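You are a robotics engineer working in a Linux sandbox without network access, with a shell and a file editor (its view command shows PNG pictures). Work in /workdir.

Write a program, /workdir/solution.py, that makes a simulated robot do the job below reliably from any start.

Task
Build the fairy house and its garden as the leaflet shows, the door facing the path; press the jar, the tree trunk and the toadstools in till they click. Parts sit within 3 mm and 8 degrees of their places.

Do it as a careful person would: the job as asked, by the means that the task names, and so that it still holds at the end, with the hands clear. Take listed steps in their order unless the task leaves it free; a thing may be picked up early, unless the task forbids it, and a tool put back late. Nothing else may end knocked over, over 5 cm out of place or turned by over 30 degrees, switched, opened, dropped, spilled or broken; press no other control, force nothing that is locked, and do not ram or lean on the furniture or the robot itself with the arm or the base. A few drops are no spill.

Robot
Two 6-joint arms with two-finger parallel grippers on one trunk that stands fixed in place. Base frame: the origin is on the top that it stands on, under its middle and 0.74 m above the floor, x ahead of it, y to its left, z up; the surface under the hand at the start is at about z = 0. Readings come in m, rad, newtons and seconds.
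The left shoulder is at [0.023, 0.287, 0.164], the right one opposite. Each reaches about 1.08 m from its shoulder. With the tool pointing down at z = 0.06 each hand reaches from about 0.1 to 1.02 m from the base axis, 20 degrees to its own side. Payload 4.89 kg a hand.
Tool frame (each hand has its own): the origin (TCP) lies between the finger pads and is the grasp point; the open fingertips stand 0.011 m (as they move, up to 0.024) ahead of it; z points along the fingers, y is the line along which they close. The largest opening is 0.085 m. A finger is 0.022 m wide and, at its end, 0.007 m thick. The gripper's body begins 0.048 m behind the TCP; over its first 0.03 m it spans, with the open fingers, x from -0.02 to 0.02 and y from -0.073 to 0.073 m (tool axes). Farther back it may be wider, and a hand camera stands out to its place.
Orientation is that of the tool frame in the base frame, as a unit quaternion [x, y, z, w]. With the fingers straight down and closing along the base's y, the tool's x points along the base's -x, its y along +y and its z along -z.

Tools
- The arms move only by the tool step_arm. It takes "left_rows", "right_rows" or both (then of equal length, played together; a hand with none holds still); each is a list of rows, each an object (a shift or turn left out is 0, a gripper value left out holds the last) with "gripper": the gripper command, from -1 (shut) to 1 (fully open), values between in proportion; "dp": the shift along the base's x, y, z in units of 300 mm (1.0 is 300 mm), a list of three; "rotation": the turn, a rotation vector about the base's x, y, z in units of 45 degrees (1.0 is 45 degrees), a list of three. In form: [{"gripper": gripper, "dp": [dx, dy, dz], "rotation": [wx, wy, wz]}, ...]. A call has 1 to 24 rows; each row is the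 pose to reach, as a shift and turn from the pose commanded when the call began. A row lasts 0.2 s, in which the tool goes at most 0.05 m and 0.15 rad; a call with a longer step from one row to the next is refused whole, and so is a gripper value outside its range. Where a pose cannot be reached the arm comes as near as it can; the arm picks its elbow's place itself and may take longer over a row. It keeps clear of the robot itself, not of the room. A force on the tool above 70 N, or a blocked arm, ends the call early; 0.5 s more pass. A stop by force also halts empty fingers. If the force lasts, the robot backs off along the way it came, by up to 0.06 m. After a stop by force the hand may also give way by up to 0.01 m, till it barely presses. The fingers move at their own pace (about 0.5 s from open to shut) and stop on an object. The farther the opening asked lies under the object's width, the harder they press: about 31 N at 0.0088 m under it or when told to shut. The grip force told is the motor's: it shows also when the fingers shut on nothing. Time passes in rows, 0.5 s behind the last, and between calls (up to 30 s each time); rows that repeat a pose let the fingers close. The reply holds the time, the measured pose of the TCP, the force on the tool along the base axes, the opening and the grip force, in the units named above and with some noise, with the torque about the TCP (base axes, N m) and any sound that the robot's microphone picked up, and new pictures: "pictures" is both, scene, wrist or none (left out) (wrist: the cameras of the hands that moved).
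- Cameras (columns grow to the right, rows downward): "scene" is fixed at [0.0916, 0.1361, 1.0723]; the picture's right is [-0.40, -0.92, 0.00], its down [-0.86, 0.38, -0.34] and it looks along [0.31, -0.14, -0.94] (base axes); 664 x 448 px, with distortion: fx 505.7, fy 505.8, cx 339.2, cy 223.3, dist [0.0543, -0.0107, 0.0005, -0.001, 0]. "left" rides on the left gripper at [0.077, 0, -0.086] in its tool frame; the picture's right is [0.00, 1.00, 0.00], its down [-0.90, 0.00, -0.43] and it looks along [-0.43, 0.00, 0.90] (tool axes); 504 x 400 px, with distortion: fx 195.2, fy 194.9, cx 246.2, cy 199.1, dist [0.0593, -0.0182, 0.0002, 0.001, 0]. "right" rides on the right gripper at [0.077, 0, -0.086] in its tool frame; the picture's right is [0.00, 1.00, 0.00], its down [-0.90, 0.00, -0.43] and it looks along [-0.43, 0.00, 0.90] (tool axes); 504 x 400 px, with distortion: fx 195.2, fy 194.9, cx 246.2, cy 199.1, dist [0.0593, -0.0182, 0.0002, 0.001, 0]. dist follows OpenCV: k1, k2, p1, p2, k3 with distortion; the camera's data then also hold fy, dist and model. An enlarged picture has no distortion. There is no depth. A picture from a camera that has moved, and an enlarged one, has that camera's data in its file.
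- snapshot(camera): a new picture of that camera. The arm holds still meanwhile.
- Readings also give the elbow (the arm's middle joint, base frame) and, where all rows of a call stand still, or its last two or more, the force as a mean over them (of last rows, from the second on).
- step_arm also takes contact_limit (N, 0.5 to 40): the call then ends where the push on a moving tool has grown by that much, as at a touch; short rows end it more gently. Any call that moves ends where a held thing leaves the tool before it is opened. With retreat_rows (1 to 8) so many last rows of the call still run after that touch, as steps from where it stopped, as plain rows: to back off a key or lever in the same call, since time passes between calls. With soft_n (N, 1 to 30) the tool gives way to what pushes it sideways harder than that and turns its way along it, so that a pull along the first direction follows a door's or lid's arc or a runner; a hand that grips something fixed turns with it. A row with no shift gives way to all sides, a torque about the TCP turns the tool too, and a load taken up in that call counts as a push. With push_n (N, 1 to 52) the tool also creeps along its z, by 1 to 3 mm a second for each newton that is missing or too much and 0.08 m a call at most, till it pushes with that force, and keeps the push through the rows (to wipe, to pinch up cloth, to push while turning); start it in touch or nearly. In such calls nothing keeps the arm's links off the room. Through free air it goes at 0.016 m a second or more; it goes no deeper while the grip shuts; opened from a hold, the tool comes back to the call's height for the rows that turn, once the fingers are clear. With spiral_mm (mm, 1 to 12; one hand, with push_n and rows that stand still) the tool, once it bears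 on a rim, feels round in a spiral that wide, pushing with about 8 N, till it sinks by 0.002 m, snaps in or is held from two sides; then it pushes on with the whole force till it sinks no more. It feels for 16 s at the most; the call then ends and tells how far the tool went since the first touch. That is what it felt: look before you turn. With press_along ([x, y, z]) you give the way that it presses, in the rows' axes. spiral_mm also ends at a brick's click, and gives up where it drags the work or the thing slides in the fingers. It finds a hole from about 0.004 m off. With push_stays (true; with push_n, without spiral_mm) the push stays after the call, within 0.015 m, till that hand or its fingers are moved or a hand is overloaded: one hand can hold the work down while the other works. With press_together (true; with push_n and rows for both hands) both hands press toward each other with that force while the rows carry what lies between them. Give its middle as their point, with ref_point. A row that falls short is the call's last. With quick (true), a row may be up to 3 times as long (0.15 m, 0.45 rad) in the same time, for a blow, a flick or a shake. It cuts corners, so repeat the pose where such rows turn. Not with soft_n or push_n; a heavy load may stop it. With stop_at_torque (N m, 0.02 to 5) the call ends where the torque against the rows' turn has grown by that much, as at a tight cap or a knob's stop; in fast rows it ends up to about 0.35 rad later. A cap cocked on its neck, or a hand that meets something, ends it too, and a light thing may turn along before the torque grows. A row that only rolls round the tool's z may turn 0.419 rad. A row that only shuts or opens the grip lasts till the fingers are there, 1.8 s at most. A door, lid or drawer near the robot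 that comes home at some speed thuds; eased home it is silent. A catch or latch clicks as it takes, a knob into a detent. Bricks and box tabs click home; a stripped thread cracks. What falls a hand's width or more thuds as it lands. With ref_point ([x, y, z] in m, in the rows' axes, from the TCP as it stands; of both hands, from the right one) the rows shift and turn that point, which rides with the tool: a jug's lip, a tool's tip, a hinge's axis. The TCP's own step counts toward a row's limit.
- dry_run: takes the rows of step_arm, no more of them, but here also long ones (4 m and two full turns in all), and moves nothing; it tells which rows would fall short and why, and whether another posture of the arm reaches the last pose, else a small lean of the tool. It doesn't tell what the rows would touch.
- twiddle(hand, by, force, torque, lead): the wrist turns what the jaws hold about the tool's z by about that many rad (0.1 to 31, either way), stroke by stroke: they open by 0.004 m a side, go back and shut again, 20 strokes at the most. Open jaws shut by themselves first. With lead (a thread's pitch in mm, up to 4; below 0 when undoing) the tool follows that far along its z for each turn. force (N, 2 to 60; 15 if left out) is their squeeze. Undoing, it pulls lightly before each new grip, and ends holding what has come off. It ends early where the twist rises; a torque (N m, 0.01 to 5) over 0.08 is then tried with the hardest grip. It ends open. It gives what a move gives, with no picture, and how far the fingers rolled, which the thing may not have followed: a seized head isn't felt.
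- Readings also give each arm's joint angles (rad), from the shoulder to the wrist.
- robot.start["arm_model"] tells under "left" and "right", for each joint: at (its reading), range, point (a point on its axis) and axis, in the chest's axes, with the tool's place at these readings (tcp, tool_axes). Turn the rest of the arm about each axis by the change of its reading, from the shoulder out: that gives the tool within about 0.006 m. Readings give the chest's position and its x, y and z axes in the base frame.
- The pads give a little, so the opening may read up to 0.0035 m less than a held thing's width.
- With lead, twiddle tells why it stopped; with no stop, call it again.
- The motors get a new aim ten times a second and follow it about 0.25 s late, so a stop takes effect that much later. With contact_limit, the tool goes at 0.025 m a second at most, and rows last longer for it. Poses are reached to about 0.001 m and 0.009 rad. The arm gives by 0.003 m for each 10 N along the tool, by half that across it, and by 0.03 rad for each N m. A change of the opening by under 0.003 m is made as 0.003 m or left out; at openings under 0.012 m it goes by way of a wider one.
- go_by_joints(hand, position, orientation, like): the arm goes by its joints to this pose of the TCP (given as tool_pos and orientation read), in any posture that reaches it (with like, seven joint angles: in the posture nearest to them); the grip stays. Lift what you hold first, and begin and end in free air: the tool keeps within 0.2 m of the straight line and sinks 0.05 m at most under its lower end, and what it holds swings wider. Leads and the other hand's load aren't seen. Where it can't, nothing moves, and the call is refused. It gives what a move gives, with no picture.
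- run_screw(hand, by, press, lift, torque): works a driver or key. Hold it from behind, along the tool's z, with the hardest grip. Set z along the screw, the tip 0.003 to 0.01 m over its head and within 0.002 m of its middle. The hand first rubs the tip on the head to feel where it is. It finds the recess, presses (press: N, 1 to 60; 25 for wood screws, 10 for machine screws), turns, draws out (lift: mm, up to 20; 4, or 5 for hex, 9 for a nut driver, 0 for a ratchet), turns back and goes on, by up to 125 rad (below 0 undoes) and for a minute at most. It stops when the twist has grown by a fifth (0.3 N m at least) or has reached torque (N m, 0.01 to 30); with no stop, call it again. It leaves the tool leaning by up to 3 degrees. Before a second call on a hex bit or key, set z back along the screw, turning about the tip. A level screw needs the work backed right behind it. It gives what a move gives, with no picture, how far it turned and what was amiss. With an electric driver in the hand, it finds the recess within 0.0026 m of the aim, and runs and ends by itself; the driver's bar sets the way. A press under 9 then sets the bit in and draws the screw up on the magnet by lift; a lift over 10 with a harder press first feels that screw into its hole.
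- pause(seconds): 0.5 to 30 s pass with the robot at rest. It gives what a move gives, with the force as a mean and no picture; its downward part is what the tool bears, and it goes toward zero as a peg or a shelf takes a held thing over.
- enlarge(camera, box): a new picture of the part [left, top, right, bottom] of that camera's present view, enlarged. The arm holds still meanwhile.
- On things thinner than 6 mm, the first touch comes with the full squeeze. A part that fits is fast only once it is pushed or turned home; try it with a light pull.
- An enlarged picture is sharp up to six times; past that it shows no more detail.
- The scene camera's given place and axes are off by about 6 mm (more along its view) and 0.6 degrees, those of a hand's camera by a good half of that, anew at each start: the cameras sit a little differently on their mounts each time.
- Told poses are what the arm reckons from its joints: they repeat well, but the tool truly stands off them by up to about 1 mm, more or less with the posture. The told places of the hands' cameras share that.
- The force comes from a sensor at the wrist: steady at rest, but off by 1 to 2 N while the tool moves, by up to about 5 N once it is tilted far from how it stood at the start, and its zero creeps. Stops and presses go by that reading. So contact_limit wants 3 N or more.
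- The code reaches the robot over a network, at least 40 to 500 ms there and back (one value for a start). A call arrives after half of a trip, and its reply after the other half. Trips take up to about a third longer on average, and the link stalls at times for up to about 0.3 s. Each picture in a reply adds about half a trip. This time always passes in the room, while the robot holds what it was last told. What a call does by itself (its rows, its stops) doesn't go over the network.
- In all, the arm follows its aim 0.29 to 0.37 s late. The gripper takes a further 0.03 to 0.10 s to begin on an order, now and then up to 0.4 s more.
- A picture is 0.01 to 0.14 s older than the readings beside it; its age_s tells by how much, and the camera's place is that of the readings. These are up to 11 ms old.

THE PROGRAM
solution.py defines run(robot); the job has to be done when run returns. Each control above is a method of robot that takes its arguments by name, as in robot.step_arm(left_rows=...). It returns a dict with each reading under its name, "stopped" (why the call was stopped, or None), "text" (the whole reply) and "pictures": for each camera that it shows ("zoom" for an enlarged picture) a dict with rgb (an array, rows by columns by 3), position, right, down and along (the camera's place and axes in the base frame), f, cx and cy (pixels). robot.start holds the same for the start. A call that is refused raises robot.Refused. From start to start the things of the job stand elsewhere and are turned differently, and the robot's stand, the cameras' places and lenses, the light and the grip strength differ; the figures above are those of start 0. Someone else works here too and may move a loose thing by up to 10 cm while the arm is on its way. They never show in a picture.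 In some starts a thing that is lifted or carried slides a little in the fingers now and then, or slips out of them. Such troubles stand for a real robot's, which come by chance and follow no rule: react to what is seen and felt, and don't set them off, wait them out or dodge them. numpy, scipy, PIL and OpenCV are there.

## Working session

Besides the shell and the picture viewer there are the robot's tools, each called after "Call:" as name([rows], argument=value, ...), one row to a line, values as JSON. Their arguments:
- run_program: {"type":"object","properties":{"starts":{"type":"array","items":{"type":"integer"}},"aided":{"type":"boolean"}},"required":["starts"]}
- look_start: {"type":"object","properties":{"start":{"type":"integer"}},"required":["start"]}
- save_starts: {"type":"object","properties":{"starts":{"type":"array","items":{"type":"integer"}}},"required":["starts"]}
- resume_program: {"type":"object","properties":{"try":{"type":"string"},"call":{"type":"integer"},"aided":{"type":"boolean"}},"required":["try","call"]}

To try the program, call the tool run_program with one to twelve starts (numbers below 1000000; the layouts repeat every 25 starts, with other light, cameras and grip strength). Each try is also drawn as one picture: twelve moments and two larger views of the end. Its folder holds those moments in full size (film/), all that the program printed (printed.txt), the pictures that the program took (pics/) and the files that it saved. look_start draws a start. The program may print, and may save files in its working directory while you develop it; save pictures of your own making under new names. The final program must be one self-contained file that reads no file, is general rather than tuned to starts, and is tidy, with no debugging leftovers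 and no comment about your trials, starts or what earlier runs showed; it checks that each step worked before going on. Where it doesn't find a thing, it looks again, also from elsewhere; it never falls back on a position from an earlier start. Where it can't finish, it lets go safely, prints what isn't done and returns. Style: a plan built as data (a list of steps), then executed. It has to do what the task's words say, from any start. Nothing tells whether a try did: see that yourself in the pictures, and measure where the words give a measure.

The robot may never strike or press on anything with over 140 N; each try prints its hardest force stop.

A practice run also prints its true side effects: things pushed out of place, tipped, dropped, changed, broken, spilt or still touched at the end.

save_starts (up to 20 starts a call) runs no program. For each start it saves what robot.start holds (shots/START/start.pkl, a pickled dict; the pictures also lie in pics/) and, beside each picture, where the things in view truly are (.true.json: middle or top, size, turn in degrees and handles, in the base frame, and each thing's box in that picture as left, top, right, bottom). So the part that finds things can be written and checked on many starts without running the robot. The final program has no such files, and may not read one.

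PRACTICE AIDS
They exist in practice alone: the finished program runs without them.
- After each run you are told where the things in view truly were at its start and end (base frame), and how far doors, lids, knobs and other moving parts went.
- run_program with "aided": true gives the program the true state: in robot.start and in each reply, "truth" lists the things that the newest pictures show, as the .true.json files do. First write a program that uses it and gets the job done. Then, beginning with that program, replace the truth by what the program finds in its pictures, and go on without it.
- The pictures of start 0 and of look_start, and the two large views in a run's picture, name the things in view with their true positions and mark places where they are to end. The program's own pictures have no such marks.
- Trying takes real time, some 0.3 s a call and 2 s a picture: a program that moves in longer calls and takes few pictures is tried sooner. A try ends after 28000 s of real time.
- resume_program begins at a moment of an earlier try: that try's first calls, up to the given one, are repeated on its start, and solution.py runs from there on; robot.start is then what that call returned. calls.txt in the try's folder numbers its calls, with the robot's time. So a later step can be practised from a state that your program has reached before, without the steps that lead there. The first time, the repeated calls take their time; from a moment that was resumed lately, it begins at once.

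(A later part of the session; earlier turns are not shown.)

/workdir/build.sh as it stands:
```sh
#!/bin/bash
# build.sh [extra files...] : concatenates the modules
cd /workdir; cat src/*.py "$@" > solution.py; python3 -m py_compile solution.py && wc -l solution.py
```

```bash
cd /workdir; cat src/60_search.py src/65_label.py src/70_find.py
```

```text
# ---------------------------------------------------------------- searching pictures for a thing

Match = namedtuple("Match", "score pose")

# The tilts in which a thing may be found, each with the turns about its own axis that look different.
ROUND = (0,)
ATTITUDES = {
    "slab": {0: range(0, 360, 6)},
    "board": {0: range(0, 180, 6)},
    "leaflet": {0: range(-120, -59, 5)},
    "candle": dict.fromkeys((0, 25, 90, 135), ROUND),
    "jar": dict.fromkeys((0, 72, 90, 108, 180), ROUND),
    "yellow toadstool": dict.fromkeys((0, 25, 50, 73, 95, 115, 138, 160, 180), ROUND),
    "red toadstool": dict.fromkeys((0, 25, 50, 73, 95, 115, 138, 160, 180), ROUND),
    "trunk": dict.fromkeys((0, 70, 90, 110), ROUND),
    "crown": dict.fromkeys((0, 30, 60, 90), ROUND),
    "bird": {0: range(0, 360, 30), 60: (-90, 90), 88: (-120, -60, 0, 60, 120), 112: (-120, -60, 0, 60, 120), 145: (-90, 90)},
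    "roof": dict.fromkeys((0, 15, 120, 150, 180), ROUND),
    "pot": dict.fromkeys((0, 30, 60, 88, 120, 180), ROUND),
    "fence": {0: range(0, 180, 12), 65: (0,), 90: (0, 90), 115: (0,), 180: range(0, 180, 15)},
    "arch": {0: range(0, 180, 12), 72: (0,), 90: (0, 90), 108: (0,)},
}


@lru_cache(maxsize=None)
def attitudes(kind):
    found = []
    for tilt, rolls in ATTITUDES[kind].items():
        count = max(1, round((30 if kind in ("fence", "arch", "trunk", "jar") else 18) * np.sin(np.radians(tilt))))
        found += [turn("z", 360 * k / count) @ turn("x", tilt) @ turn("z", roll) for k in range(count) for roll in rolls]
    return found


def level_grid(cell, half):
    steps = np.arange(-half, half + 1) * cell
    return np.stack([*np.meshgrid(steps, steps), np.zeros((len(steps),) * 2)], -1)


def edge_field(channels):
    """The way and the strength of the edges in an image's channels, as the two parts of the doubled angle."""
    across, down = (np.array([cv2.Sobel(channel, cv2.CV_32F, *order, scale=1 / 8) for channel in channels])
                    for order in ((1, 0), (0, 1)))
    return np.sum([across ** 2 - down ** 2, 2 * across * down], axis=1), np.sum(across ** 2 + down ** 2, axis=0)


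def widened(mask, cells=1):
    return cv2.dilate(mask.astype(np.uint8), None, iterations=cells) > 0


class Chart:
    """A view redrawn on a level grid round a point, as evidence of each colour and of edges."""

    def __init__(self, view, centre, cell, half, others):
        self.view, self.centre, self.cell = view, centre, cell
        pixels = view.project(centre + level_grid(cell, half)).astype(np.float32)
        blur = max(0.6, 0.4 * cell * view.focal / norm(centre - view.eye))
        rgb = cv2.remap(cv2.GaussianBlur(view.rgb.astype(np.float32), (0, 0), blur), pixels, None, cv2.INTER_LINEAR,
                        borderMode=cv2.BORDER_REPLICATE)
        layers, numbers, _ = paint(surroundings(view, others), view.project, view.size)
        numbers = cv2.remap(numbers, pixels, None, cv2.INTER_NEAREST, borderValue=-1)
        self.known = np.array([stroke.piece.colour for stroke in layers] + ["none"])[numbers]
        self.seen = view.shows(pixels) & (self.known != "hand")
        self.colours = np.moveaxis(view.likeness(rgb), -1, 0).copy()
        for name in {stroke.piece.colour for stroke in layers} & set(COLOURS) - {"wood", "lawn"}:
            self.colours[COLOUR_INDEX[name]] *= ~widened(self.known == name)
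        self.colours[:, ~self.seen] = self.colours[:, self.seen].mean(axis=1, keepdims=True) if self.seen.any() else 0
        ways, power = edge_field(np.moveaxis(np.log(rgb + 15) @ OPPONENT, -1, 0))
        unexplained = ~widened(~self.seen) & (cv2.dilate(numbers, None) == cv2.erode(numbers, None))
        self.edges = np.array([cv2.GaussianBlur(way * unexplained / (power + 0.045 ** 2), (0, 0), 0.6) for way in ways])

    @cached_property
    def spectra(self):
        return fft.rfft2(np.r_[self.colours, self.edges], [fft.next_fast_len(len(self.seen), real=True)] * 2)

    def response(self, layers, half):
        """How well the strokes fit (about 1 at best), for each level shift that the chart has room for."""
        def flatten(points):
            rays = points - self.view.eye
            hits = self.view.eye + rays * (self.centre[2] - self.view.eye[2]) / np.minimum(rays[:, 2:], -0.02)
            return (hits - self.centre)[:, :2] / self.cell + half

        layers, numbers, _ = paint(layers, flatten, (2 * half + 1,) * 2)
        inks = np.array([2 * COLOUR_INDEX[stroke.piece.colour] + (stroke.piece.faces is not None) if stroke.own else -1
                         for stroke in layers] + [-1])[numbers]
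        present = np.unique(inks[inks >= 0])
        colours, printed = np.divmod(present, 2)
        shifts, size = len(self.seen) - 2 * half, [self.spectra.shape[1]] * 2
        if printed.all():
            return np.zeros((shifts, shifts))
        masks = (inks == present[:, None, None]).astype(np.float32)
        shares = masks.sum(axis=(1, 2)) ** 0.7
        shares = np.where(printed, 0.2, shares / shares[printed == 0].sum())
        bands = [cv2.dilate(mask, None, iterations=3) - mask for mask in masks]
        ways, power = edge_field(masks)
        kernels = [share * (mask / mask.sum() - band / max(band.sum(), 1)) for share, mask, band in zip(shares, masks, bands)]
        spectra = fft.rfft2(np.r_[kernels, ways / max(power.sum(), 1)], size)
        return 0.6 * fft.irfft2(np.sum(spectra.conj() * self.spectra[[*colours, -2, -1]], axis=0), size)[:shifts, :shifts]


def grain(thing):
    """The cell size for charting a thing, and how many cells its image may reach from its middle."""
    cell = float(np.clip(thing.radius / 22, 0.0009, 0.006))
    return cell, int(min(1.5 * thing.radius + 0.008, thing.radius + 0.03) / cell) + 3


def agreement(thing, pose, views, others):
    """How well the views bear out that a thing has this pose."""
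    centre, (cell, half) = moved(pose, thing.middle)[0], grain(thing)
    scores, weights = [], []
    for view in views:
        chart = Chart(view, centre, cell, half, others)
        layers = surroundings(view, others) + strokes(view, thing.pieces, pose, True, others)
        scores.append(chart.response(layers, half)[0, 0])
        weights.append(chart.seen[half // 2:-half // 2, half // 2:-half // 2].mean())
    return float(np.sum(scores) / max(np.sum(weights), 0.7))


def scan(thing, views, others, place, span, ground, count=3):
    """The best few rough poses of a thing that rests within `span` of a place."""
    cell, half = grain(thing)
    reach = int(span / cell)
    offsets = level_grid(cell, reach)
    floor = ground.at(place + offsets).round(3)
    levels = {0.0: widened(floor == 0, int(0.008 / cell))}
    levels.update({float(level): floor == level for level in np.float32([0.018, 0.022, 0.032])})
    levels = {level: allowed for level, allowed in levels.items() if allowed.any()}
    if not levels:
        return []
    centre = np.r_[place[:2], np.mean(list(levels)) + min(thing.middle[2], 0.03) * (thing.kind != "leaflet")]
    charts = [Chart(view, centre, cell, half + reach, others) for view in views]
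    cover = sum(cv2.blur(chart.seen.astype(np.float32), (half, half))[half:-half, half:-half] for chart in charts)
    bodies = [piece for piece in thing.pieces if piece.colour != "peg" or piece.middle[2] > PEG_LENGTH]
    matches = []
    for attitude, (level, allowed) in product(attitudes(thing.kind), levels.items()):
        middle, lowest = moved(attitude, thing.middle)[0], moved(attitude, thing.points)[:, 2].min()
        in_hole = level > 0 and attitude[2, 2] > 0.99 and len(bodies) < len(thing.pieces)
        pose = shift(*(centre - middle)[:2], level - lowest - PEG_LENGTH * in_hole) @ attitude
        scores = sum(chart.response(strokes(chart.view, bodies if in_hole else thing.pieces, pose, True), half)
                     for chart in charts) / np.maximum(cover, 0.7)
        best = np.unravel_index(np.where(allowed, scores, -1).argmax(), scores.shape)
        matches.append(Match(scores[best], shift(*offsets[best]) @ pose))
    return sorted(matches, key=lambda match: -match.score)[:count]


def pinpoint(thing, views, others, place, span, ground, count=3, guesses=()):
    """The best fitted pose of a thing near a place, and its score."""
    leeway = FLATLY if thing.kind in SUPPORTS else FREELY if len(views) > 1 else FREELY * (1, 1, 0.1, 1, 1, 1)
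    reaches = np.geomspace(np.clip(140 * thing.radius, 3, 10), 0.8, 7)
    rough = [match.pose for match in scan(thing, views, others, place, span, ground, count)]
    poses = [refine(thing, pose, views, others, leeway, reaches=reaches).pose for pose in [*guesses, *rough]]
    return max((Match(agreement(thing, pose, views, others), pose) for pose in poses),
               key=lambda match: match.score, default=Match(0.0, None))


def hunches(thing, views, others, place, span, count):
    """The places where the views show a patch of the thing's colours that nothing known explains."""
    main = max(thing.pieces, key=lambda piece: piece.size)
    cell, half = 0.003, int(span / 0.003)
    centre, width = np.r_[place[:2], 0.025], max(np.sort(np.ptp(main.points, axis=0))[1] / 4 / cell, 1.5)
    weights, votes, voters = np.zeros(len(COLOURS), np.float32), 0, 0
    weights[COLOUR_INDEX["cream"]] = 0.3 * any(piece.colour == "cream" for piece in thing.pieces)
    weights[COLOUR_INDEX[main.colour]] = 1
    for view in views:
        chart = Chart(view, centre, cell, half, others)
        usable = chart.seen & ~widened(chart.known == "paper", 4) & ~widened(~np.isin(chart.known, ("none", "wood", "lawn")))
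        patch = np.tensordot(weights, np.maximum(chart.colours - 0.35, 0), 1) * usable
        patch = cv2.GaussianBlur(patch, (0, 0), width) - cv2.GaussianBlur(patch, (0, 0), 4 * width)
        edginess = cv2.GaussianBlur(norm(chart.edges, axis=0), (0, 0), 2 * width)
        votes, voters = votes + cv2.dilate(patch * edginess, None, iterations=2), voters + usable
    votes = cv2.GaussianBlur(votes / np.maximum(voters, 1.5), (0, 0), 1.5)
    places = []
    while len(places) < count and votes.max() > 0.001:
        row, column = np.unravel_index(votes.argmax(), votes.shape)
        places.append(centre + cell * np.array([column - half, row - half, 0]))
        cv2.circle(votes, (int(column), int(row)), int(max(0.025, 0.9 * thing.radius) / cell), 0, -1)
    return places


def best_views(views, place, count=3):
    """The sharpest few views of a place, from different sides."""
    chosen = []
    for view in sorted(views, key=lambda view: norm(view.eye - place) / view.focal):
        if (view.shows(view.project(place), 0.02 * view.focal / norm(view.eye - place))
                and all(angle(view.eye - place, other.eye - place) > 15 for other in chosen)):
            chosen.append(view)
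    return chosen[:count]
# ---------------------------------------------------------------- the jar's label

LABEL_RADIUS, LABEL_MIDDLE = 0.029, 0.04525
STONES = np.arange(18, 27, 0.5) * MM            # heights of the stonework, next to the mouth
DOOR = np.arange(22, 46, 1.0) * MM              # heights at which the door has its full width
DOOR_WIDTH = 46                                 # degrees
UPENDED = shift(z=2 * LABEL_MIDDLE) @ turn("x", 180)


def unwrap(pose, view, heights):
    """The tints of a band of the label, a column a degree, and how squarely the view shows each of them."""
    normals = np.c_[circle(360), np.zeros(360)]
    points = LABEL_RADIUS * normals + heights[:, None, None] * UP
    facing = np.sum(unit(moved(inv(pose), view.eye) - points) * normals, axis=-1)
    pixels = view.project(moved(pose, points)).astype(np.float32)
    band = tints(cv2.remap(view.smooth, pixels, None, cv2.INTER_LINEAR)) - view.cast
    return band, np.maximum(facing - 0.15, 0) * view.shows(pixels)


def stonework(pose, views):
    """How much of the band where the stones should be is darker than the paper beside it."""
    total, weight = 0.0, 1e-6
    for view in views:
        band, facing = unwrap(pose, view, STONES)
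        shade = np.percentile(band[..., 2], 75, axis=0) - band[..., 2]
        total += np.sum(facing * np.clip(shade / 0.08 - 1, 0, 1))
        weight += facing.sum()
    return total / weight


def door_turn(pose, views):
    """How far the jar must be turned about its axis to have the blue door on its -y side; None if no door shows."""
    blue, weight = np.zeros(360), np.zeros(360)
    for view in views:
        band, facing = unwrap(pose, view, DOOR)
        blue += np.sum(facing * np.clip((band[..., 1] - band[..., 0]) / 0.35 - 0.2, 0, 1), axis=0)
        weight += facing.sum(axis=0)
    blue = np.where(weight > 0.3, blue / np.maximum(weight, 1e-6) - 0.5, 0)
    offsets = (np.arange(360) - np.arange(360)[:, None] + 180) % 360 - 180
    template = np.where(np.abs(offsets) <= DOOR_WIDTH / 2, 1, -1) * (np.abs(offsets) <= DOOR_WIDTH / 2 + 10)
    door = int(np.argmax(template @ blue))
    if template[door] @ blue < 0.36 * np.abs(template[door]).sum():
        return None
    share = np.abs(template[door]) * (blue + 0.5)
    return door + offsets[door] @ share / share.sum() + 90
# ---------------------------------------------------------------- keeping track of the things

SURE, LIKELY = 0.5, 0.34                 # scores of a match
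SIDES = {"left": 1, "right": -1}
TABLE_MIDDLE = np.array([0.4, 0.05, 0.0])
MOUNT_PLAY = np.array([0.003] * 3 + [0.006] * 3)
LEVEL_NUDGE = np.array([0.003, 0.003, 1e-4, 1e-6, 1e-6, 0.03])
SLIDE = np.array([0.003, 0.0003, 0.003, 0.015, 0.15, 0.03])
SEARCH_ORDER = ["roof", "crown", "arch", "trunk", "pot", "bird", "yellow toadstool", "red toadstool", "jar", "candle", "fence"]


class Finder:
    """Keeps the poses of the things in the room up to date."""

    def __init__(self, eyes):
        self.eyes, self.arms, self.room = eyes, eyes.arms, eyes.room

    def hand_for(self, place):
        beside = place[1] - (TABLE_MIDDLE if self.room.slab.pose is None else self.room.slab.centre)[1]
        return self.arms.active if self.arms.active and abs(beside) < 0.13 else "left" if beside >= 0 else "right"

    def sweep(self, place, radius, distance, count, taken=(), **wishes):
        """Pictures of a place from several sides."""
        views = []
        for _ in range(count):
            views.append(self.eyes.look(self.hand_for(place), place, radius, distance, taken=[*taken, *views], **wishes))
        return views

    def find_support(self, thing, views, place, span):
        others = [other for other in self.room.known(thing) if not other.built]
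        match = pinpoint(thing, best_views(views, place, 5), others, place, span, Relief([]), 2)
        if match.score > LIKELY:
            self.move(thing, match.pose)
        return match.score > LIKELY

    def move(self, thing, pose):
        """Notes a new pose; what is built on the slab goes with it."""
        for part in self.room.parts:
            if thing is self.room.slab and part.built:
                part.pose = pose @ inv(thing.pose) @ part.pose
        thing.pose = pose

    def find_slab(self):
        """Finds the slab and the leaflet from high up."""
        views, slab = [], self.room.slab
        for across in (0, 0.12, -0.12):
            views += self.sweep(TABLE_MIDDLE + (0, across, 0), 0.34, 0.42, 2, views, lean=14)
            if (self.find_support(slab, views, TABLE_MIDDLE, 0.24)
                    and self.find_support(self.room.leaflet, views, slab.centre + (0.2, 0, 0), 0.2)):
                return views
        raise Setback("the slab and the leaflet are not to be seen")

    def check_slab(self):
        """Measures the slab's pose anew, and gives the pictures."""
        slab = self.room.slab
        views = self.sweep(slab.centre + 0.02 * UP, 0.15, 0.32, 3)
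        fit = refine(slab, slab.pose, views, self.room.known(slab), FLATLY)
        if fit.support > 0.45:
            self.move(slab, fit.pose)
        elif not self.find_support(slab, views, slab.centre, 0.13):
            raise Setback("the slab is not to be seen")
        return views

    def calibrate(self, hand):
        """Measures how a camera sits on its hand, from pictures of the slab with the hand turned several ways."""
        slab, views = self.room.slab, []
        for yaw, azimuth in ((-70, 90), (0, 180), (70, 270), (0, 0)):
            tools = np.array([shift(*(slab.centre + distance * direction(azimuth, lean))) @ tool_facing(yaw + 25 * SIDES[hand])
                              @ shift(*-CAMERA[:3, 3]) for lean in (14, 0) for distance in (0.27, 0.31)])
            for tool in tools[self.room.aloft(hand, tools, WIDEST)][:1]:
                self.arms.go(hand, tool)
                views.append(self.eyes.shoot(hand, slab.centre, 0.13))
        if len(views) < 2 or not self.find_support(slab, views, slab.centre, 0.04):
            raise Setback("the slab is not where it was")
        fit = refine(slab, slab.pose, views, [], FLATLY, reaches=(7, 6, 4, 3, 2, 1.2, 0.8, 0.8), mount_leeway=MOUNT_PLAY)
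        if fit.support < 0.45:
            raise Setback("the pictures of the slab do not agree")
        slab.pose, self.eyes.mounts[hand] = fit.pose, self.eyes.mounts[hand] @ fit.mount
        return views

    def map_the_table(self):
        """Finds the slab, the leaflet, the two boards and all parts."""
        views, slab, beside = self.find_slab(), self.room.slab, {}
        for hand, side in SIDES.items():
            views += self.calibrate(hand)
            beside[hand] = slab.centre + (-0.03, 0.27 * side, 0)
            views += self.sweep(beside[hand], 0.2, 0.38, 3)
        views += self.sweep(slab.centre, 0.2, 0.38, 2)
        for view in views:
            view.camera = view.told @ self.eyes.mounts[view.hand]
        self.room.leaflet.pose = refine(self.room.leaflet, self.room.leaflet.pose, views, [slab], FLATLY, reaches=(8, 5, 3, 2)).pose
        for hand, place in beside.items():
            board = self.room.things[hand + " board"]
            if not (self.find_support(board, views, place, 0.15)
                    or self.find_support(board, self.sweep(place, 0.3, 0.42, 3, views), place, 0.25)):
                raise Setback(f"the {board.name} is not to be seen")
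        self.search(views, slab.centre, 0.6)
        self.search_everywhere(views)

    def search(self, views, place, span):
        """Looks for the missing parts in some pictures, and goes closer where these leave a doubt."""
        for least in (SURE, LIKELY):
            for kind in SEARCH_ORDER:
                wanted = [part for part in self.room.missing() if part.kind == kind]
                for hunch in hunches(wanted[0], views, self.room.known(), place, span, 3 + 2 * len(wanted)) if wanted else ():
                    match = pinpoint(wanted[0], best_views(views, hunch), self.room.known(), hunch, 0.027, self.room.ground(), 2)
                    if match.score > least:
                        wanted[0].pose = match.pose
                        if least == SURE or self.examine(wanted[0]):
                            wanted.pop(0)
                    if not wanted:
                        break

    def search_everywhere(self, taken=()):
        for ahead, across in product((0.05, -0.13), (-0.2, -0.4, 0, 0.2, 0.4)):
            if self.room.missing():
                place = self.room.slab.centre + (ahead, across, 0)
                with suppress(Setback):
                    self.search(self.sweep(place, 0.15, 0.32, 3, taken), place, 0.2)

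    def examine(self, thing):
        """Looks closely at a part where it is thought to be, and tells whether it is there."""
        place, others, jar = thing.centre, self.room.known(thing), thing.kind == "jar"
        guesses = [thing.pose @ turn("z", roll) for roll in (range(0, 360, 45) if thing.kind == "bird" else ROUND)]
        views = []

        def look(count):
            views.extend(self.sweep(place, thing.radius + 0.022, 0.22, count, views, thing=thing, lean=45 if jar else 27))

        for count in (2, 1):
            look(count)
            match = pinpoint(thing, views, others, place, 0.02, self.room.ground(), guesses=guesses)
            if not 0.25 < match.score < SURE + 0.05:
                break
        if match.score < LIKELY + 0.06:
            thing.pose, thing.lost_at = None, place
            return False
        pose = thing.upright(match.pose)
        if jar:
            pose = max(pose, pose @ UPENDED, key=lambda way: stonework(way, views))
            while (door := door_turn(pose, views)) is None and pose[2, 2] > 0.99 and len(views) < 6:
                look(1)
            thing.facing_known = door is not None and pose[2, 2] > 0.99
            pose = pose @ turn("z", door or 0)
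        thing.pose = pose
        return True

    def look_round(self, place):
        """Checks the loose parts near a place, and searches there for those that are missing."""
        views = self.sweep(place, 0.15, 0.32, 3)
        doubtful = {part: part.pose for part in self.room.parts
                    if part.pose is not None and not part.built and len(near := best_views(views, part.centre)) > 1
                    and agreement(part, part.pose, near, self.room.known(part)) < 0.25}
        for part in doubtful:
            part.pose = None
        self.search(views, place, 0.22)
        for part, pose in doubtful.items():
            part.pose = pose if part.pose is None else part.pose

    def locate(self, thing):
        """Measures a part's pose, searching ever wider if it is not where it was."""
        for search in (lambda: None, lambda: self.look_round(thing.lost_at), self.search_everywhere):
            if thing.pose is None and thing.lost_at is None:
                thing.lost_at = self.room.slab.centre
            search()
            if thing.pose is not None and self.examine(thing):
                return
        raise Setback(f"the {thing.name} is not to be seen")

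    def track(self, thing, hand, place, radius, held=()):
        """Corrects a thing's place by a picture from where the hand is."""
        view = self.eyes.shoot(hand, place, radius)
        others = [*self.room.known(thing), *held]
        fit = refine(thing, thing.pose, [view], others, LEVEL_NUDGE, reaches=(3, 2, 1.2, 0.8, 0.8))
        if fit.support < 0.35 or norm(moved(fit.pose, thing.middle)[0] - thing.centre) > 0.004:
            raise Setback(f"the {thing.name} is not where it was")
        self.move(thing, fit.pose)

    def in_hand(self, thing, hand, grip):
        """The tool's pose in the frame of the part that it holds, which may have slid from `grip`."""
        tool = self.arms.tool(hand)
        pose = tool @ inv(grip)
        view = self.eyes.shoot(hand, moved(pose, thing.middle)[0], thing.radius + 0.012)
        pads = tool @ shift(z=fingertip(view.opening) - 0.007)
        fit = refine(thing, pose, [view], [], SLIDE, pads, reaches=(4, 3, 2, 1.2, 0.8, 0.6))
        if fit.support < 0.35:
            raise Setback(f"the {thing.name} has slid in the fingers")
        return inv(fit.pose) @ tool
```

```bash
cd /workdir; cat src/75_grasp.py src/80_handle.py src/90_plan.py dev/rec.py
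```

```text
# ---------------------------------------------------------------- choosing grasps

# A grip: the height on the part's axis that the pads close on and the part's width there (millimetres),
# the turns of the closing line about that axis (None for any), the most pitch, and how little it is liked.
Grip = namedtuple("Grip", "height width turns pitch cost", defaults=(None, 140, 0))
GRIPS = {
    "candle": [Grip(13, 35.8)],
    "jar": [Grip(62, 58, pitch=60), Grip(46, 58, cost=0.2)],
    "yellow toadstool": [Grip(29.5, 26)],
    "red toadstool": [Grip(29.5, 26)],
    "trunk": [Grip(42, 14.3), Grip(28, 15.5, cost=0.5)],
    "crown": [Grip(19, 42.8)],
    "bird": [Grip(19.5, 16, (90, 270)), Grip(25, 24.4, (0, 180), cost=2)],
    "roof": [Grip(43, 21, pitch=15)],
    "pot": [Grip(26, 16)],
    "fence": [Grip(32, 6.3, (0, 180), pitch=30), Grip(27, 58, (90, 270), cost=1)],
    "arch": [Grip(62, 8.6, (0, 180), pitch=30), Grip(38, 42.6, (90, 270), cost=1)],
}
DEPTHS = {7: 0, 10: 0.1, 4.5: 0.6, 3: 1.5}           # how far the fingertips reach past the grip, and the cost
OFFSETS = {0: 0, -4: 0.4, 4: 0.4, -7: 1.2, 7: 1.2}   # how far the grip lies off the pads' middle, and the cost
LYING = {"jar": 90, "yellow toadstool": 73, "red toadstool": 73, "trunk": 88, "pot": 86, "candle": 90}
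SLACK, MOST_LEAN = 0.004, 66
ANY_TURN = range(0, 360, 15)

# Tool poses in the part's frame, their costs, the part's width between the pads, and whether that is exact.
Family = namedtuple("Family", "tools costs width exact")
Move = namedtuple("Move", "cost hand grip family pick_opening end put_opening")


def closing_turns(pose, choice):
    """The turns about a part's axis, out of a choice or else any, at which the closing line lies about level."""
    up = pose[2, :3]
    turns = (heading(up) if norm(up[:2]) > 0.01 else 0) + np.array(ANY_TURN) if choice is None else choice
    return [yaw for yaw in turns if abs(up @ turn("z", yaw)[:3, 1]) < (0.06 if choice is None else 0.45)]


def grasps(thing, pose):
    """The families of exact grasps for a part in a pose."""
    for grip in GRIPS[thing.kind]:
        turns = closing_turns(pose, grip.turns)
        pitches = [pitch for pitch in np.arange(-135, 136, 7.5) if abs(pitch) <= grip.pitch]
        tip = fingertip(grip.width * MM)
        aims = np.array([shift(z=grip.height * MM) @ tool_facing(yaw, pitch) for yaw in turns for pitch in pitches])
        nudges = np.array([shift(offset * MM, 0, depth * MM - tip) for depth in DEPTHS for offset in OFFSETS])
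        costs = grip.cost + np.add.outer([*DEPTHS.values()], [*OFFSETS.values()]).ravel()
        if len(aims):
            yield Family((aims[:, None] @ nudges).reshape(-1, 4, 4), np.tile(costs, len(aims)), grip.width * MM, True)


def pinches(thing, pose):
    """The families of rough grasps from above, at any turn, for getting a part out of a tight place."""
    lowest = moved(pose, thing.points)[:, 2].min()
    sites = moved(pose, np.outer([grip.height * MM for grip in GRIPS[thing.kind]] + [thing.middle[2]], UP))
    choices = list(product(sites, ANY_TURN, (0, -5, 5), (0, -3, 3, -6, 6), (0, -20, 20)))
    tools = np.array([inv(pose) @ shift(*site[:2], max(site[2] - 0.007, lowest + 0.003 + abs(pitch) * 2e-4))
                      @ tool_facing(yaw, pitch) @ shift(x * MM, y * MM, -fingertip(0.01))
                      for site, yaw, x, y, pitch in choices])
    costs = np.array([abs(x) / 6 + abs(y) / 12 for _, _, x, y, _ in choices])
    for width in (0.014, 0.022, 0.03, 0.038, 0.046, 0.056, 0.068, 0.08):
        if width < 2 * thing.radius + 0.008:
            yield Family(tools, costs + 15 * width, width, False)


def lean_cost(ups, tools):
    """The cost of each tool pose (rows) for each way that may be up in the part's frame (columns)."""
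    lean, sideways = np.degrees(np.arccos(np.clip(-tools[:, :3, 2] @ ups.T, -1, 1))), np.abs(tools[:, :3, 1] @ ups.T)
    return np.where((lean < MOST_LEAN) & (sideways < 0.45), 0.5 * (lean / 30) ** 2 + 10 * sideways, np.inf)


def tightness(room):
    return np.interp(room, (0, *FINGER_ROOM), (1e3, 2, 0.8, 0.3, 0))


class Planner:
    """Chooses a hand and a grasp.  With some `whim` it tries other choices than last time."""

    def __init__(self, arms):
        self.arms, self.room = arms, arms.room
        self.random = np.random.default_rng(0)
        self.whim = 0.0

    def best_move(self, thing, start, ends, families):
        """The best way of taking a part from one pose to any of some others; None if there is none."""
        best, ends = None, np.array(ends).reshape(-1, 4, 4)
        ups, which = np.unique(ends[:, 2, :3].round(4), axis=0, return_inverse=True)
        for family in families if len(ends) else ():
            costs = family.costs + self.whim * self.random.random(len(family.costs))
            costs = costs[:, None] + lean_cost(start[None, 2, :3], family.tools) + lean_cost(ups, family.tools)
            least = costs.min(axis=1)
            costs[costs > least[:, None] + 2] = np.inf
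            order = np.argsort(least)[:np.isfinite(least).sum()]
            for batch, hand in product(np.array_split(order, len(order) * max(len(ends) // max(len(ups), 1), 8) // 1500 + 1), PARKED):
                if len(batch) == 0 or best and least[batch[0]] + 0.3 > best.cost:
                    break
                move = self.best_of(thing, hand, start, ends, family, family.tools[batch], costs[batch][:, which.ravel()])
                best = move if move and (best is None or move.cost < best.cost) else best
        return best

    def best_of(self, thing, hand, start, ends, family, grips, costs):
        opening = family.width + SLACK
        pick_room = self.room.finger_room(hand, start @ grips, opening, thing if family.exact else None)
        rows, columns = np.nonzero(np.isfinite(costs) & (pick_room > 0)[:, None])
        if len(rows) == 0:
            return None
        puts = ends[columns] @ grips[rows]
        put_room = self.room.finger_room(hand, puts, opening, thing)
        first, last = joints_for(hand, start @ grips[rows]), joints_for(hand, puts)
        effort = np.nan_to_num(0.15 * norm(last - first, axis=1) + 0.02 * (first[:, 5] ** 2 + last[:, 5] ** 2))
        total = costs[rows, columns] + tightness(pick_room[rows]) + tightness(put_room) + effort + 0.2 * (hand != self.arms.active)
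        best = total.argmin()
        if put_room[best] == 0:
            return None
        pick_opening, put_opening = (min(opening + room, WIDEST) for room in (pick_room[rows[best]], put_room[best]))
        return Move(total[best], hand, grips[rows[best]], family, pick_opening, ends[columns[best]], put_opening)

    def rests(self, thing, attitudes, turns=range(0, 360, 30)):
        """Poses in which a part rests on a free spot in one of these attitudes."""
        centred = [shift(*-moved(attitude, thing.middle)[0]) @ attitude for attitude in attitudes]
        resting = [shift(z=-moved(attitude, thing.points)[:, 2].min()) @ attitude for attitude in centred]
        return [shift(*spot) @ turn("z", yaw) @ attitude
                for spot in self.room.free_spots(thing, 6) for yaw in turns for attitude in resting]

    def plan(self, thing, goals):
        """The move to a goal or, failing that, to a pose from which there is a better way on."""
        def move_to(ends, start=thing.pose):
            return self.best_move(thing, start, ends, grasps(thing, start))

        move = move_to(goals)
        if move is None and thing.kind in LYING:
            rolls = closing_turns(thing.pose, None)
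            stops = self.rests(thing, [turn("y", -LYING[thing.kind]) @ turn("z", -roll) for roll in rolls])
            for _ in range(8):
                move = move_to(stops)
                if move is None or move_to(goals, move.end):
                    break
                stops = [stop for stop in stops if norm(stop[:3, 2:] - move.end[:3, 2:]) > 0.001]
        if move is None and thing.kind == "bird":
            move = move_to([goals[0] @ turn("z", yaw) for yaw in ANY_TURN])
        move = move or self.best_move(thing, thing.pose, self.rests(thing, [thing.pose], range(0, 360, 90)), pinches(thing, thing.pose))
        if move is None:
            raise Setback(f"the fingers cannot get at the {thing.name}")
        return move


# ---------------------------------------------------------------- picking up, putting down and pressing

LIGHT_PUSH, CLICK_PUSH, FINGERTIP_PUSH = 8, 26, 36


class Hands:
    def __init__(self, finder):
        self.finder, self.arms, self.room = finder, finder.arms, finder.room

    def approach(self, hand, tool, opening):
        """Sets the fingers and brings the hand to hover over a pose."""
        self.arms.take(hand)
        self.arms.grip(hand, opening)
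        self.arms.go(hand, self.room.hover(hand, tool, opening, self.arms.load))

    def line_up(self, hand, tool):
        self.arms.straight(hand, raised(tool, self.arms.tool(hand)[2, 3]))

    def rise(self, hand):
        tool = self.arms.tool(hand)
        self.arms.straight(hand, self.room.hover(hand, tool, self.arms.opening(hand), self.arms.load), 0.012)

    def get_clear(self):
        """After a setback: puts down what the hand may still hold, right where it is, and lifts the hand."""
        hand, thing = self.arms.active, self.room.held
        if thing:
            tool = self.arms.tool(hand)
            self.arms.lower(hand, shift(z=-moved(tool, self.arms.load)[:, 2].min()) @ tool)
            self.arms.grip(hand, min(self.arms.opening(hand) + 0.008, WIDEST))
            thing.lost_at, self.room.held, self.arms.load = tool[:3, 3] * (1, 1, 0), None, None
        if hand:
            self.rise(hand)

    def pick_up(self, thing, move):
        hand, family = move.hand, move.family
        self.approach(hand, thing.pose @ move.grip, move.pick_opening)
        self.finder.track(thing, hand, thing.centre, thing.radius + 0.015)
        self.line_up(hand, thing.pose @ move.grip)
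        if self.arms.lower(hand, thing.pose @ move.grip) > 0.002:
            raise Setback(f"the fingers met something on their way to the {thing.name}")
        self.arms.grip(hand, 0)
        width = self.arms.opening(hand)
        if not (family.width - 0.004 < width < family.width + 0.0025 if family.exact else width > 0.003):
            self.arms.grip(hand, move.pick_opening)
            raise Setback(f"the fingers did not close on the {thing.name} as planned")
        self.hold(thing, move.grip)

    def hold(self, thing, grip):
        self.room.held, thing.pose, thing.built = thing, None, False
        self.arms.load = moved(inv(grip), thing.points[::max(1, len(thing.points) // 250)])

    def let_go(self, thing, hand, grip, opening):
        self.arms.grip(hand, opening)
        thing.pose, self.room.held, self.arms.load = self.arms.tool(hand) @ inv(grip), None, None
        self.rise(hand)

    def transfer(self, thing, move, seat):
        """Carries out a move.  `seat` is the step of the plan, if the move ends in the part's seat."""
        hand, start = move.hand, thing.pose
        self.pick_up(thing, move)
        try:
            self.rise(hand)
            grip = self.seat(thing, move, seat) if seat else self.set_down(thing, move, move.end)
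        except Setback:
            if self.arms.opening(hand) < 0.003:
                thing.lost_at, self.room.held, self.arms.load = self.arms.tool(hand)[:3, 3] * (1, 1, 0), None, None
            else:
                self.let_go(thing, hand, self.set_down(thing, move, start, False), move.pick_opening)
            raise
        self.let_go(thing, hand, grip, move.put_opening)

    def bring(self, thing, move, end, grip, measure):
        """Hovers with a part over a pose, and gives the grip as it is by then."""
        for _ in range(2):
            self.arms.go(move.hand, self.room.hover(move.hand, end @ grip, move.put_opening, self.arms.load))
            if self.arms.opening(move.hand) < 0.003:
                raise Setback(f"the {thing.name} has slipped out of the fingers")
            if not measure:
                break
            before, grip = grip, self.finder.in_hand(thing, move.hand, grip)
            self.hold(thing, grip)
            if norm(moved(inv(grip), thing.points) - moved(inv(before), thing.points), axis=1).max() < 0.004:
                break
        return grip

    def set_down(self, thing, move, end, measure=True):
        grip = self.bring(thing, move, end, move.grip, measure and move.family.exact)
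        self.line_up(move.hand, end @ grip)
        self.arms.lower(move.hand, shift(z=-0.001) @ end @ grip)
        return grip

    def seat(self, thing, move, step):
        """Puts a part into its seat, feeling for the hole if need be, and gives the grip."""
        hand, grip, slab, host = move.hand, move.grip, self.room.slab, self.room.things[step.host]
        on_slab = inv(slab.pose) @ move.end
        for _ in range(3):
            grip = self.bring(thing, move, slab.pose @ on_slab, grip, True)
            held = [replace(thing, pose=self.arms.tool(hand) @ inv(grip))]
            self.finder.track(host, hand, (slab.pose @ on_slab)[:3, 3], 0.09 if host is slab else host.radius + 0.015, held)
            end = slab.pose @ on_slab
            end[:2, 3] = end[:2, 3] if host is slab else host.top[:2]
            target = end @ grip
            if not self.room.finger_room(hand, target[None], move.family.width)[0]:
                raise Setback(f"the {thing.name} has slid too far for its seat")
            self.line_up(hand, target)
            short = self.arms.lower(hand, shift(z=-0.001) @ target)
            if step.clicks:
                thing.clicked = self.arms.push(hand, CLICK_PUSH, spiral_mm=3) or self.arms.push(hand, CLICK_PUSH)
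            elif short > 0.004:
                self.arms.push(hand, LIGHT_PUSH, spiral_mm=3)
            if thing.clicked or self.arms.tool(hand)[2, 3] - target[2, 3] < 0.0055:
                return grip
            self.rise(hand)
        raise Setback(f"the {thing.name} does not go into its seat")

    def press_home(self, thing):
        """Presses on top of a part with the shut fingertips."""
        tools = np.array([shift(*thing.top) @ tool_facing(yaw, pitch) @ shift(z=-fingertip(0))
                          for pitch in (0, -15, 15) for yaw in sorted(range(-180, 180, 15), key=abs)])
        for hand in sorted(PARKED, key=lambda hand: hand != self.arms.active):
            for tool in tools[self.room.finger_room(hand, shift(z=-0.008) @ tools, 0, thing) > 0][:1]:
                self.approach(hand, tool, 0)
                if self.arms.lower(hand, shift(z=-0.002) @ tool) > 0.007:
                    raise Setback(f"the fingers met something on their way to the {thing.name}")
                self.arms.push(hand, FINGERTIP_PUSH)
                thing.clicked = True
                return self.rise(hand)
        raise Setback(f"the fingers cannot press on the {thing.name}")


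# ---------------------------------------------------------------- the plan

# A step: the part, its seat on the slab (millimetres, degrees), what it sits on, and whether it clicks in.
Step = namedtuple("Step", "name kind at height yaw host clicks", defaults=(0, "slab", False))
PLAN = [
    Step("candle", "candle", RING, 28.5),
    Step("jar", "jar", RING, 22, clicks=True),
    Step("yellow toadstool", "yellow toadstool", STOOL_SEATS[0], 11, clicks=True),
    Step("front red toadstool", "red toadstool", STOOL_SEATS[1], 11, clicks=True),
    Step("back red toadstool", "red toadstool", STOOL_SEATS[2], 11, clicks=True),
    Step("tree trunk", "trunk", TRUNK_SEAT, 11, clicks=True),
    Step("tree crown", "crown", TRUNK_SEAT, 62, host="tree trunk"),
    Step("bird", "bird", TRUNK_SEAT, 89, host="tree crown"),
    Step("roof", "roof", RING, 92, host="jar"),
    Step("chimney pot", "pot", RING, 131, host="roof"),
    Step("left side fence", "fence", (-107, -14), 11, 90),
    Step("left front fence", "fence", (-72, -68), 11),
    Step("right front fence", "fence", (72, -68), 11),
    Step("right side fence", "fence", (107, -14), 11, 90),
    Step("arch", "arch", (0, -68), 11),
]
SAME_TURNS = {"jar": (0,), "bird": (0,), "fence": (0, 180), "arch": (0, 180)}
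NEAR_ENOUGH, STRAIGHT_ENOUGH = 0.003, 8
ATTEMPTS = 12


class Builder:
    def __init__(self, robot):
        supports = [Thing("slab", "slab"), Thing("leaflet", "leaflet"), Thing("left board", "board"), Thing("right board", "board")]
        self.room = Room(supports + [Thing(step.name, step.kind) for step in PLAN])
        self.arms = Arms(robot, self.room)
        self.finder = Finder(Eyes(robot, self.arms))
        self.planner, self.hands = Planner(self.arms), Hands(self.finder)

    def seats(self, step):
        seat = self.room.slab.pose @ shift(*np.r_[step.at, step.height] * MM) @ turn("z", step.yaw)
        return [seat @ turn("z", yaw) for yaw in SAME_TURNS.get(step.kind, ANY_TURN)]

    def misfit(self, step):
        """How a part stands off its seat: the shift of its middle, and the angle."""
        thing, seats = self.room.things[step.name], self.seats(step)
        turned = min(np.degrees(norm(gap(seat, thing.pose)[1])) for seat in seats)
        off = turned if step.kind in SAME_TURNS else angle(thing.pose[:3, 2], UP)
        return thing.centre - moved(seats[0], thing.middle)[0], off if thing.facing_known else 180

    def advance(self, step, strictness):
        """Looks at a part and does the next thing that it needs; tells whether it was found in its seat."""
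        thing = self.room.things[step.name]
        self.finder.locate(thing)
        offset, turned = self.misfit(step)
        if norm(offset) < strictness * NEAR_ENOUGH and turned < strictness * STRAIGHT_ENOUGH and thing.clicked == step.clicks:
            thing.built = True
        elif step.clicks and norm(offset[:2]) < NEAR_ENOUGH and abs(offset[2]) < 0.011 and turned < STRAIGHT_ENOUGH:
            self.hands.press_home(thing)
        else:
            thing.clicked = False
            seats = self.seats(step)
            move = self.planner.plan(thing, seats if thing.facing_known else self.planner.rests(thing, [np.eye(4)]))
            self.hands.transfer(thing, move, step if norm(move.end[:3, 3] - seats[0][:3, 3]) < MM else None)
        return thing.built

    def build(self, step):
        self.room.things[step.name].built, self.planner.whim = False, 0.0
        for attempt in range(ATTEMPTS):
            try:
                if self.advance(step, 0.75 if attempt < 4 else 1):
                    return
            except Setback as setback:
                print(f"{step.name}: {setback}; trying again")
                self.planner.whim += 0.4
                self.recover(step)
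        raise Setback(f"the {step.name} could not be put in its place")

    def recover(self, step):
        """Gets the hand clear and checks what else may have moved."""
        thing = self.room.things[step.name]
        with suppress(Setback):
            self.hands.get_clear()
            self.finder.check_slab()
            self.finder.look_round(thing.lost_at if thing.pose is None else thing.centre)

    def prepare(self):
        self.arms.clear_the_table()
        for attempts_left in (2, 1, 0):
            try:
                return self.finder.map_the_table()
            except Setback:
                if not attempts_left:
                    raise

    def inspect(self):
        """The steps whose parts no longer seem to sit in their places."""
        views = self.finder.check_slab()
        parts = [(step, self.room.things[step.name]) for step in PLAN if step.kind != "candle"]
        return [step for step, part in parts if agreement(part, part.pose, views, self.room.known(part)) < LIKELY]


def run(robot):
    builder = Builder(robot)
    try:
        builder.prepare()
        for step in PLAN:
            builder.build(step)
        for step in builder.inspect():
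            builder.build(step)
        print("The fairy house and its garden are built.")
    except Setback as setback:
        print(f"Stopped: {setback}. Not done:", ", ".join(part.name for part in builder.room.parts if not part.built))
    with suppress(Setback):
        builder.hands.get_clear()
        builder.arms.park()


# ---- dev only: recording
import pickle, time, traceback
REC=[]; STATE={'robot':None,'tag':'','truth':None,'b':None}
def log(*a):
    b=STATE['b']; print('%6.1f'%b.arms.reading['t'],*a,file=LOG,flush=True)
def V6(T): return np.r_[T[:3,3]*1000,np.degrees(cv2.Rodrigues(T[:3,:3])[0][:,0])].round(1).tolist()
def desc(th,pose=None):
    pose=th.pose if pose is None else pose
    if pose is None: return 'None'
    return '%s tilt %.0f dir %.0f yaw %.0f'%((moved(pose,th.middle)[0]*1000).round(1).tolist(),angle(pose[:3,2],UP),heading(pose[:3,2]),heading(pose[:3,0]))
KINDS={'garden slab':'slab','small electric candle':'candle','spotted roof':'roof','chimney pot':'pot','tree crown':'crown','little bird':'bird','picket fence':'fence','garden arch':'arch','cottage jar':'jar','tree trunk':'trunk','toadstool':'red toadstool'}
def truth_things(truth):
    out=[]
    for t in truth:
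        if t['name'] in KINDS:
            th=Thing(KINDS[t['name']],KINDS[t['name']]); R=turn('z',float(t['yaw']))@turn('x',float(t['tilt'])); th.pose=shift(*t['centre'])@R@shift(*-th.middle); out.append(th)
    return out
def vs_truth(th,pose=None):
    pose=th.pose if pose is None else pose
    if pose is None or not STATE['truth']: return ''
    c=moved(pose,th.middle)[0]; L=[t for t in STATE['truth'] if KINDS.get(t['name'],'').split()[-1:]==th.kind.split()[-1:]]
    if not L: return '| not in truth'
    t=min(L,key=lambda t:norm(c-t['centre'])); return '| err %s true tilt %s yaw %s'%(((c-t['centre'])*1000).round(1).tolist(),t['tilt'],t['yaw'])
class Spy:
    def __init__(s,r): s.r=r; s.start=r.start; s.Refused=r.Refused; s.n=0
    def enlarge(s,**k):
        s.n+=1; o=s.r.enlarge(**k); STATE['truth']=o.get('truth'); return o
    def step_arm(s,**k):
        s.n+=1; o=s.r.step_arm(**k); h='left' if 'left_rows' in k else 'right'
        extra=[l[:110] for l in o.get('text','').split('\n') if l.startswith(('heard','the ')) ]
        if o['stopped'] or extra or 'push_n' in k: print('%6.1f'%o['t'],'   #%d'%s.n,{a:b for a,b in k.items() if 'rows' not in a and a!='press_along'},np.round(np.array(o[h+'_tool_pos'])*1000,1).tolist(),o[h+'_force'],o[h+'_width'],(o['stopped'] or '')[8:85],extra,file=LOG,flush=True)
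        return o
def wrap(cls,name,before=None,after=None):
    f=getattr(cls,name)
    def g(self,*a,**k):
        old=STATE['tag']; STATE['tag']=name+' '+(a[0].name if a and hasattr(a[0],'name') else '') if name not in('shoot','lower','grip') else old
        if before: before(self,*a,**k)
        try: r=f(self,*a,**k)
        except Setback as e: log('  !',name,e); raise
        finally: STATE['tag']=old
        if after: after(self,r,*a,**k)
        return r
    setattr(cls,name,g)
def _shot(self,v,*a,**k):
    REC.append(dict(tag=STATE['tag'],hand=v.hand,png=cv2.imencode('.png',v.rgb)[1].tobytes(),f=v.focal,middle=v.middle,told=v.told,camera=v.camera,tool=v.tool,opening=v.opening,truth=STATE['truth'],t=self.arms.reading['t'],n=self.robot.n,things=[(t.name,t.kind,None if t.pose is None else t.pose.copy()) for t in self.room.things.values()]))
wrap(Eyes,'shoot',after=_shot)
LAST={}
_pin,_ref=pinpoint,refine
def pinpoint(*a,**k):
    m=_pin(*a,**k); LAST['score']=m.score
    if STATE['tag'].startswith(('search','find_support')): log('    hunch',a[0].kind,'%.2f'%m.score,desc(a[0],m.pose) if m.pose is not None else None)
    return m
def refine(*a,**k):
    f=_ref(*a,**k); LAST['support']=f.support; LAST['fit']=f; LAST['from']=a[1]; return f
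wrap(Finder,'examine',after=lambda s,r,th:log('examine',th.name,'pic',len(REC),'%.2f'%LAST['score'],desc(th),th.facing_known,vs_truth(th)))
wrap(Finder,'track',after=lambda s,r,th,*a:log('track',th.name,'pic',len(REC),'sup %.2f'%LAST['support'],'moved',((th.centre-moved(LAST['from'],th.middle)[0])*1000).round(1).tolist(),vs_truth(th)))
wrap(Finder,'in_hand',after=lambda s,r,th,h,g:log('in_hand',th.name,'pic',len(REC),'sup %.2f'%LAST['support'],'foot moved',((inv(r)-inv(g))[:3,3]*1000).round(1).tolist(),'rot',V6(inv(r)@g)[3:],vs_truth(th,s.arms.tool(h)@inv(r))))
wrap(Finder,'calibrate',after=lambda s,r,h:log('calibrate',h,len(r),'sup %.2f'%LAST['support'],V6(s.eyes.mounts[h]),desc(s.room.slab),vs_truth(s.room.slab)))
for _n in('search','find_support','find_slab','look_round','search_everywhere'): wrap(Finder,_n)
wrap(Finder,'check_slab',after=lambda s,r:log('check_slab','sup %.2f'%LAST['support'],desc(s.room.slab),vs_truth(s.room.slab)))
wrap(Finder,'map_the_table',after=lambda s,r:[log('mapped',t.name,desc(t)) for t in s.room.things.values()])
wrap(Planner,'plan',after=lambda s,m,th,g:log('PLAN',th.name,'#%d'%s.arms.robot.n,m.hand,'cost %.1f'%m.cost,'w %.0f'%(m.family.width*1000),'exact' if m.family.exact else 'PINCH','open %.0f/%.0f'%(m.pick_opening*1000,m.put_opening*1000),'lean %.0f/%.0f'%tuple(angle((p@m.grip)[:3,2],-UP) for p in(th.pose,m.end)),'to',desc(th,m.end)))
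wrap(Arms,'lower',after=lambda s,r,h,p:log('  lower short %.1f'%(r*1000)))
wrap(Hands,'pick_up',after=lambda s,r,th,m:log('  holding %.1f'%(s.arms.opening(m.hand)*1000)))
wrap(Hands,'press_home',before=lambda s,th:log('PRESS',th.name))
wrap(Builder,'build',after=lambda s,r,st:log('BUILT',st.name,(s.misfit(st)[0]*1000).round(1).tolist(),'%.1f'%s.misfit(st)[1],'cpu %.0f'%time.process_time()))
wrap(Builder,'inspect',after=lambda s,r:log('inspect',[x.name for x in r]))
_init=Builder.__init__
def _i(self,robot): _init(self,robot); STATE['b']=self
Builder.__init__=_i
_run=run
def run(robot):
    global LOG
    LOG=open('log.txt','w')
    try: _run(Spy(robot))
    except Exception: traceback.print_exc(); print(traceback.format_exc(),file=LOG)
    finally: LOG.close(); pickle.dump(dict(rec=REC,truth=robot.start.get('truth')),open('rec.pkl','wb')); print(len(REC),'pictures, t',STATE['b'].arms.reading['t'],'cpu %.0f'%time.process_time())
```

```bash
cd /workdir; ./build.sh dev/rec.py; cat dev/load.py
```

```text
1772 solution.py
import pickle,glob,sys,cv2,numpy as np
sys.path.insert(0,'/workdir'); sys.path.insert(0,'/workdir/dev')
from solution import *
def load(path):
    d=pickle.load(open(path+'/rec.pkl','rb')); out=[]
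    for r in d['rec']:
        T=r['told']; v=View(dict(rgb=cv2.imdecode(np.frombuffer(r['png'],'u1'),1),f=r['f'],cx=r['middle'][0],cy=r['middle'][1],position=T[:3,3],right=T[:3,0],down=T[:3,1],along=T[:3,2]),r.get('hand',r['tag'].split()[-1]),inv(T)@r['camera'],r['tool'],r['opening'])
        v.tag=r['tag']; v.truth=r.get('truth'); v.rec=r; out.append(v)
    return out,d['truth']
def montage(ims,cols,scale=1,out='/workdir/dev/a.png',tags=None):
    o=[]
    for i,im in enumerate(ims):
        im=np.ascontiguousarray(im[:,:,::-1])
        if scale!=1: im=cv2.resize(im,None,fx=scale,fy=scale,interpolation=cv2.INTER_AREA if scale<1 else cv2.INTER_CUBIC)
        if tags: cv2.putText(im,tags[i],(2,11),0,0.4,(0,255,255),1)
        o.append(im)
    H=max(i.shape[0] for i in o); W=max(i.shape[1] for i in o)
    o=[cv2.copyMakeBorder(i,0,H-i.shape[0],0,W-i.shape[1],0) for i in o]
    while len(o)%cols: o.append(np.zeros_like(o[0]))
    cv2.imwrite(out,np.vstack([np.hstack(o[i:i+cols]) for i in range(0,len(o),cols)]))
STARTS=[0,1,2,3,6,7,8,9,10,13,16,21]
def draw(v,thing,pose,others=(),col=(0,255,255),im=None,k=1):
    im=(v.rgb.copy() if k==1 else cv2.resize(v.rgb,None,fx=k,fy=k,interpolation=cv2.INTER_CUBIC)) if im is None else im
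    pts,n,inks=outline(surroundings(v,others)+strokes(v,thing.pieces,pose,True,others),v)
    for p in (v.project(pts)+0.5)*k-0.5: cv2.circle(im,tuple(np.rint(p*16).astype(int)),10,col,-1,cv2.LINE_AA,4)
    return im
CAL=np.array([0.003]*3+[0.006]*3)
def calibrate(V,truth):
    things=truth_things(truth); slab=[t for t in things if t.kind=='slab'][0]; out={}
    for h in('left','right'):
        vs=[v for v in V if v.hand==h and v.tag.startswith('cal')]
        p,m,_=refine(slab,slab.pose,vs,[],FLATLY,reaches=(7,6,4,3,2,1.2,0.8,0.8),mount_leeway=CAL)
        for v in V:
            if v.hand==h: v.camera=v.told@m
        out[h]=p,m
    return things,slab,out
def vec(T): return np.r_[T[:3,3]*1000,np.degrees(cv2.Rodrigues(T[:3,:3])[0][:,0])]
def fitted(starts=None):
    for s,sup,out,m in pickle.load(open('/workdir/dev/fits.pkl','rb')):
        if starts is not None and s not in starts: continue
        V,truth=load(f'/workdir/runs/011_start{s}')
        for v in V: v.camera=v.told@m[v.hand]
        parts=[]
        for i,sc,k,p,tp,dt in out:
            if p is None: continue
            th=Thing(k,k,p); th.views=[v for v in V if v.tag.startswith('close') and v.tag.split()[-2]==str(i)]; th.true=tp; parts.append(th)
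        yield s,V,[Thing(k,k,p) for k,p in sup],parts
```

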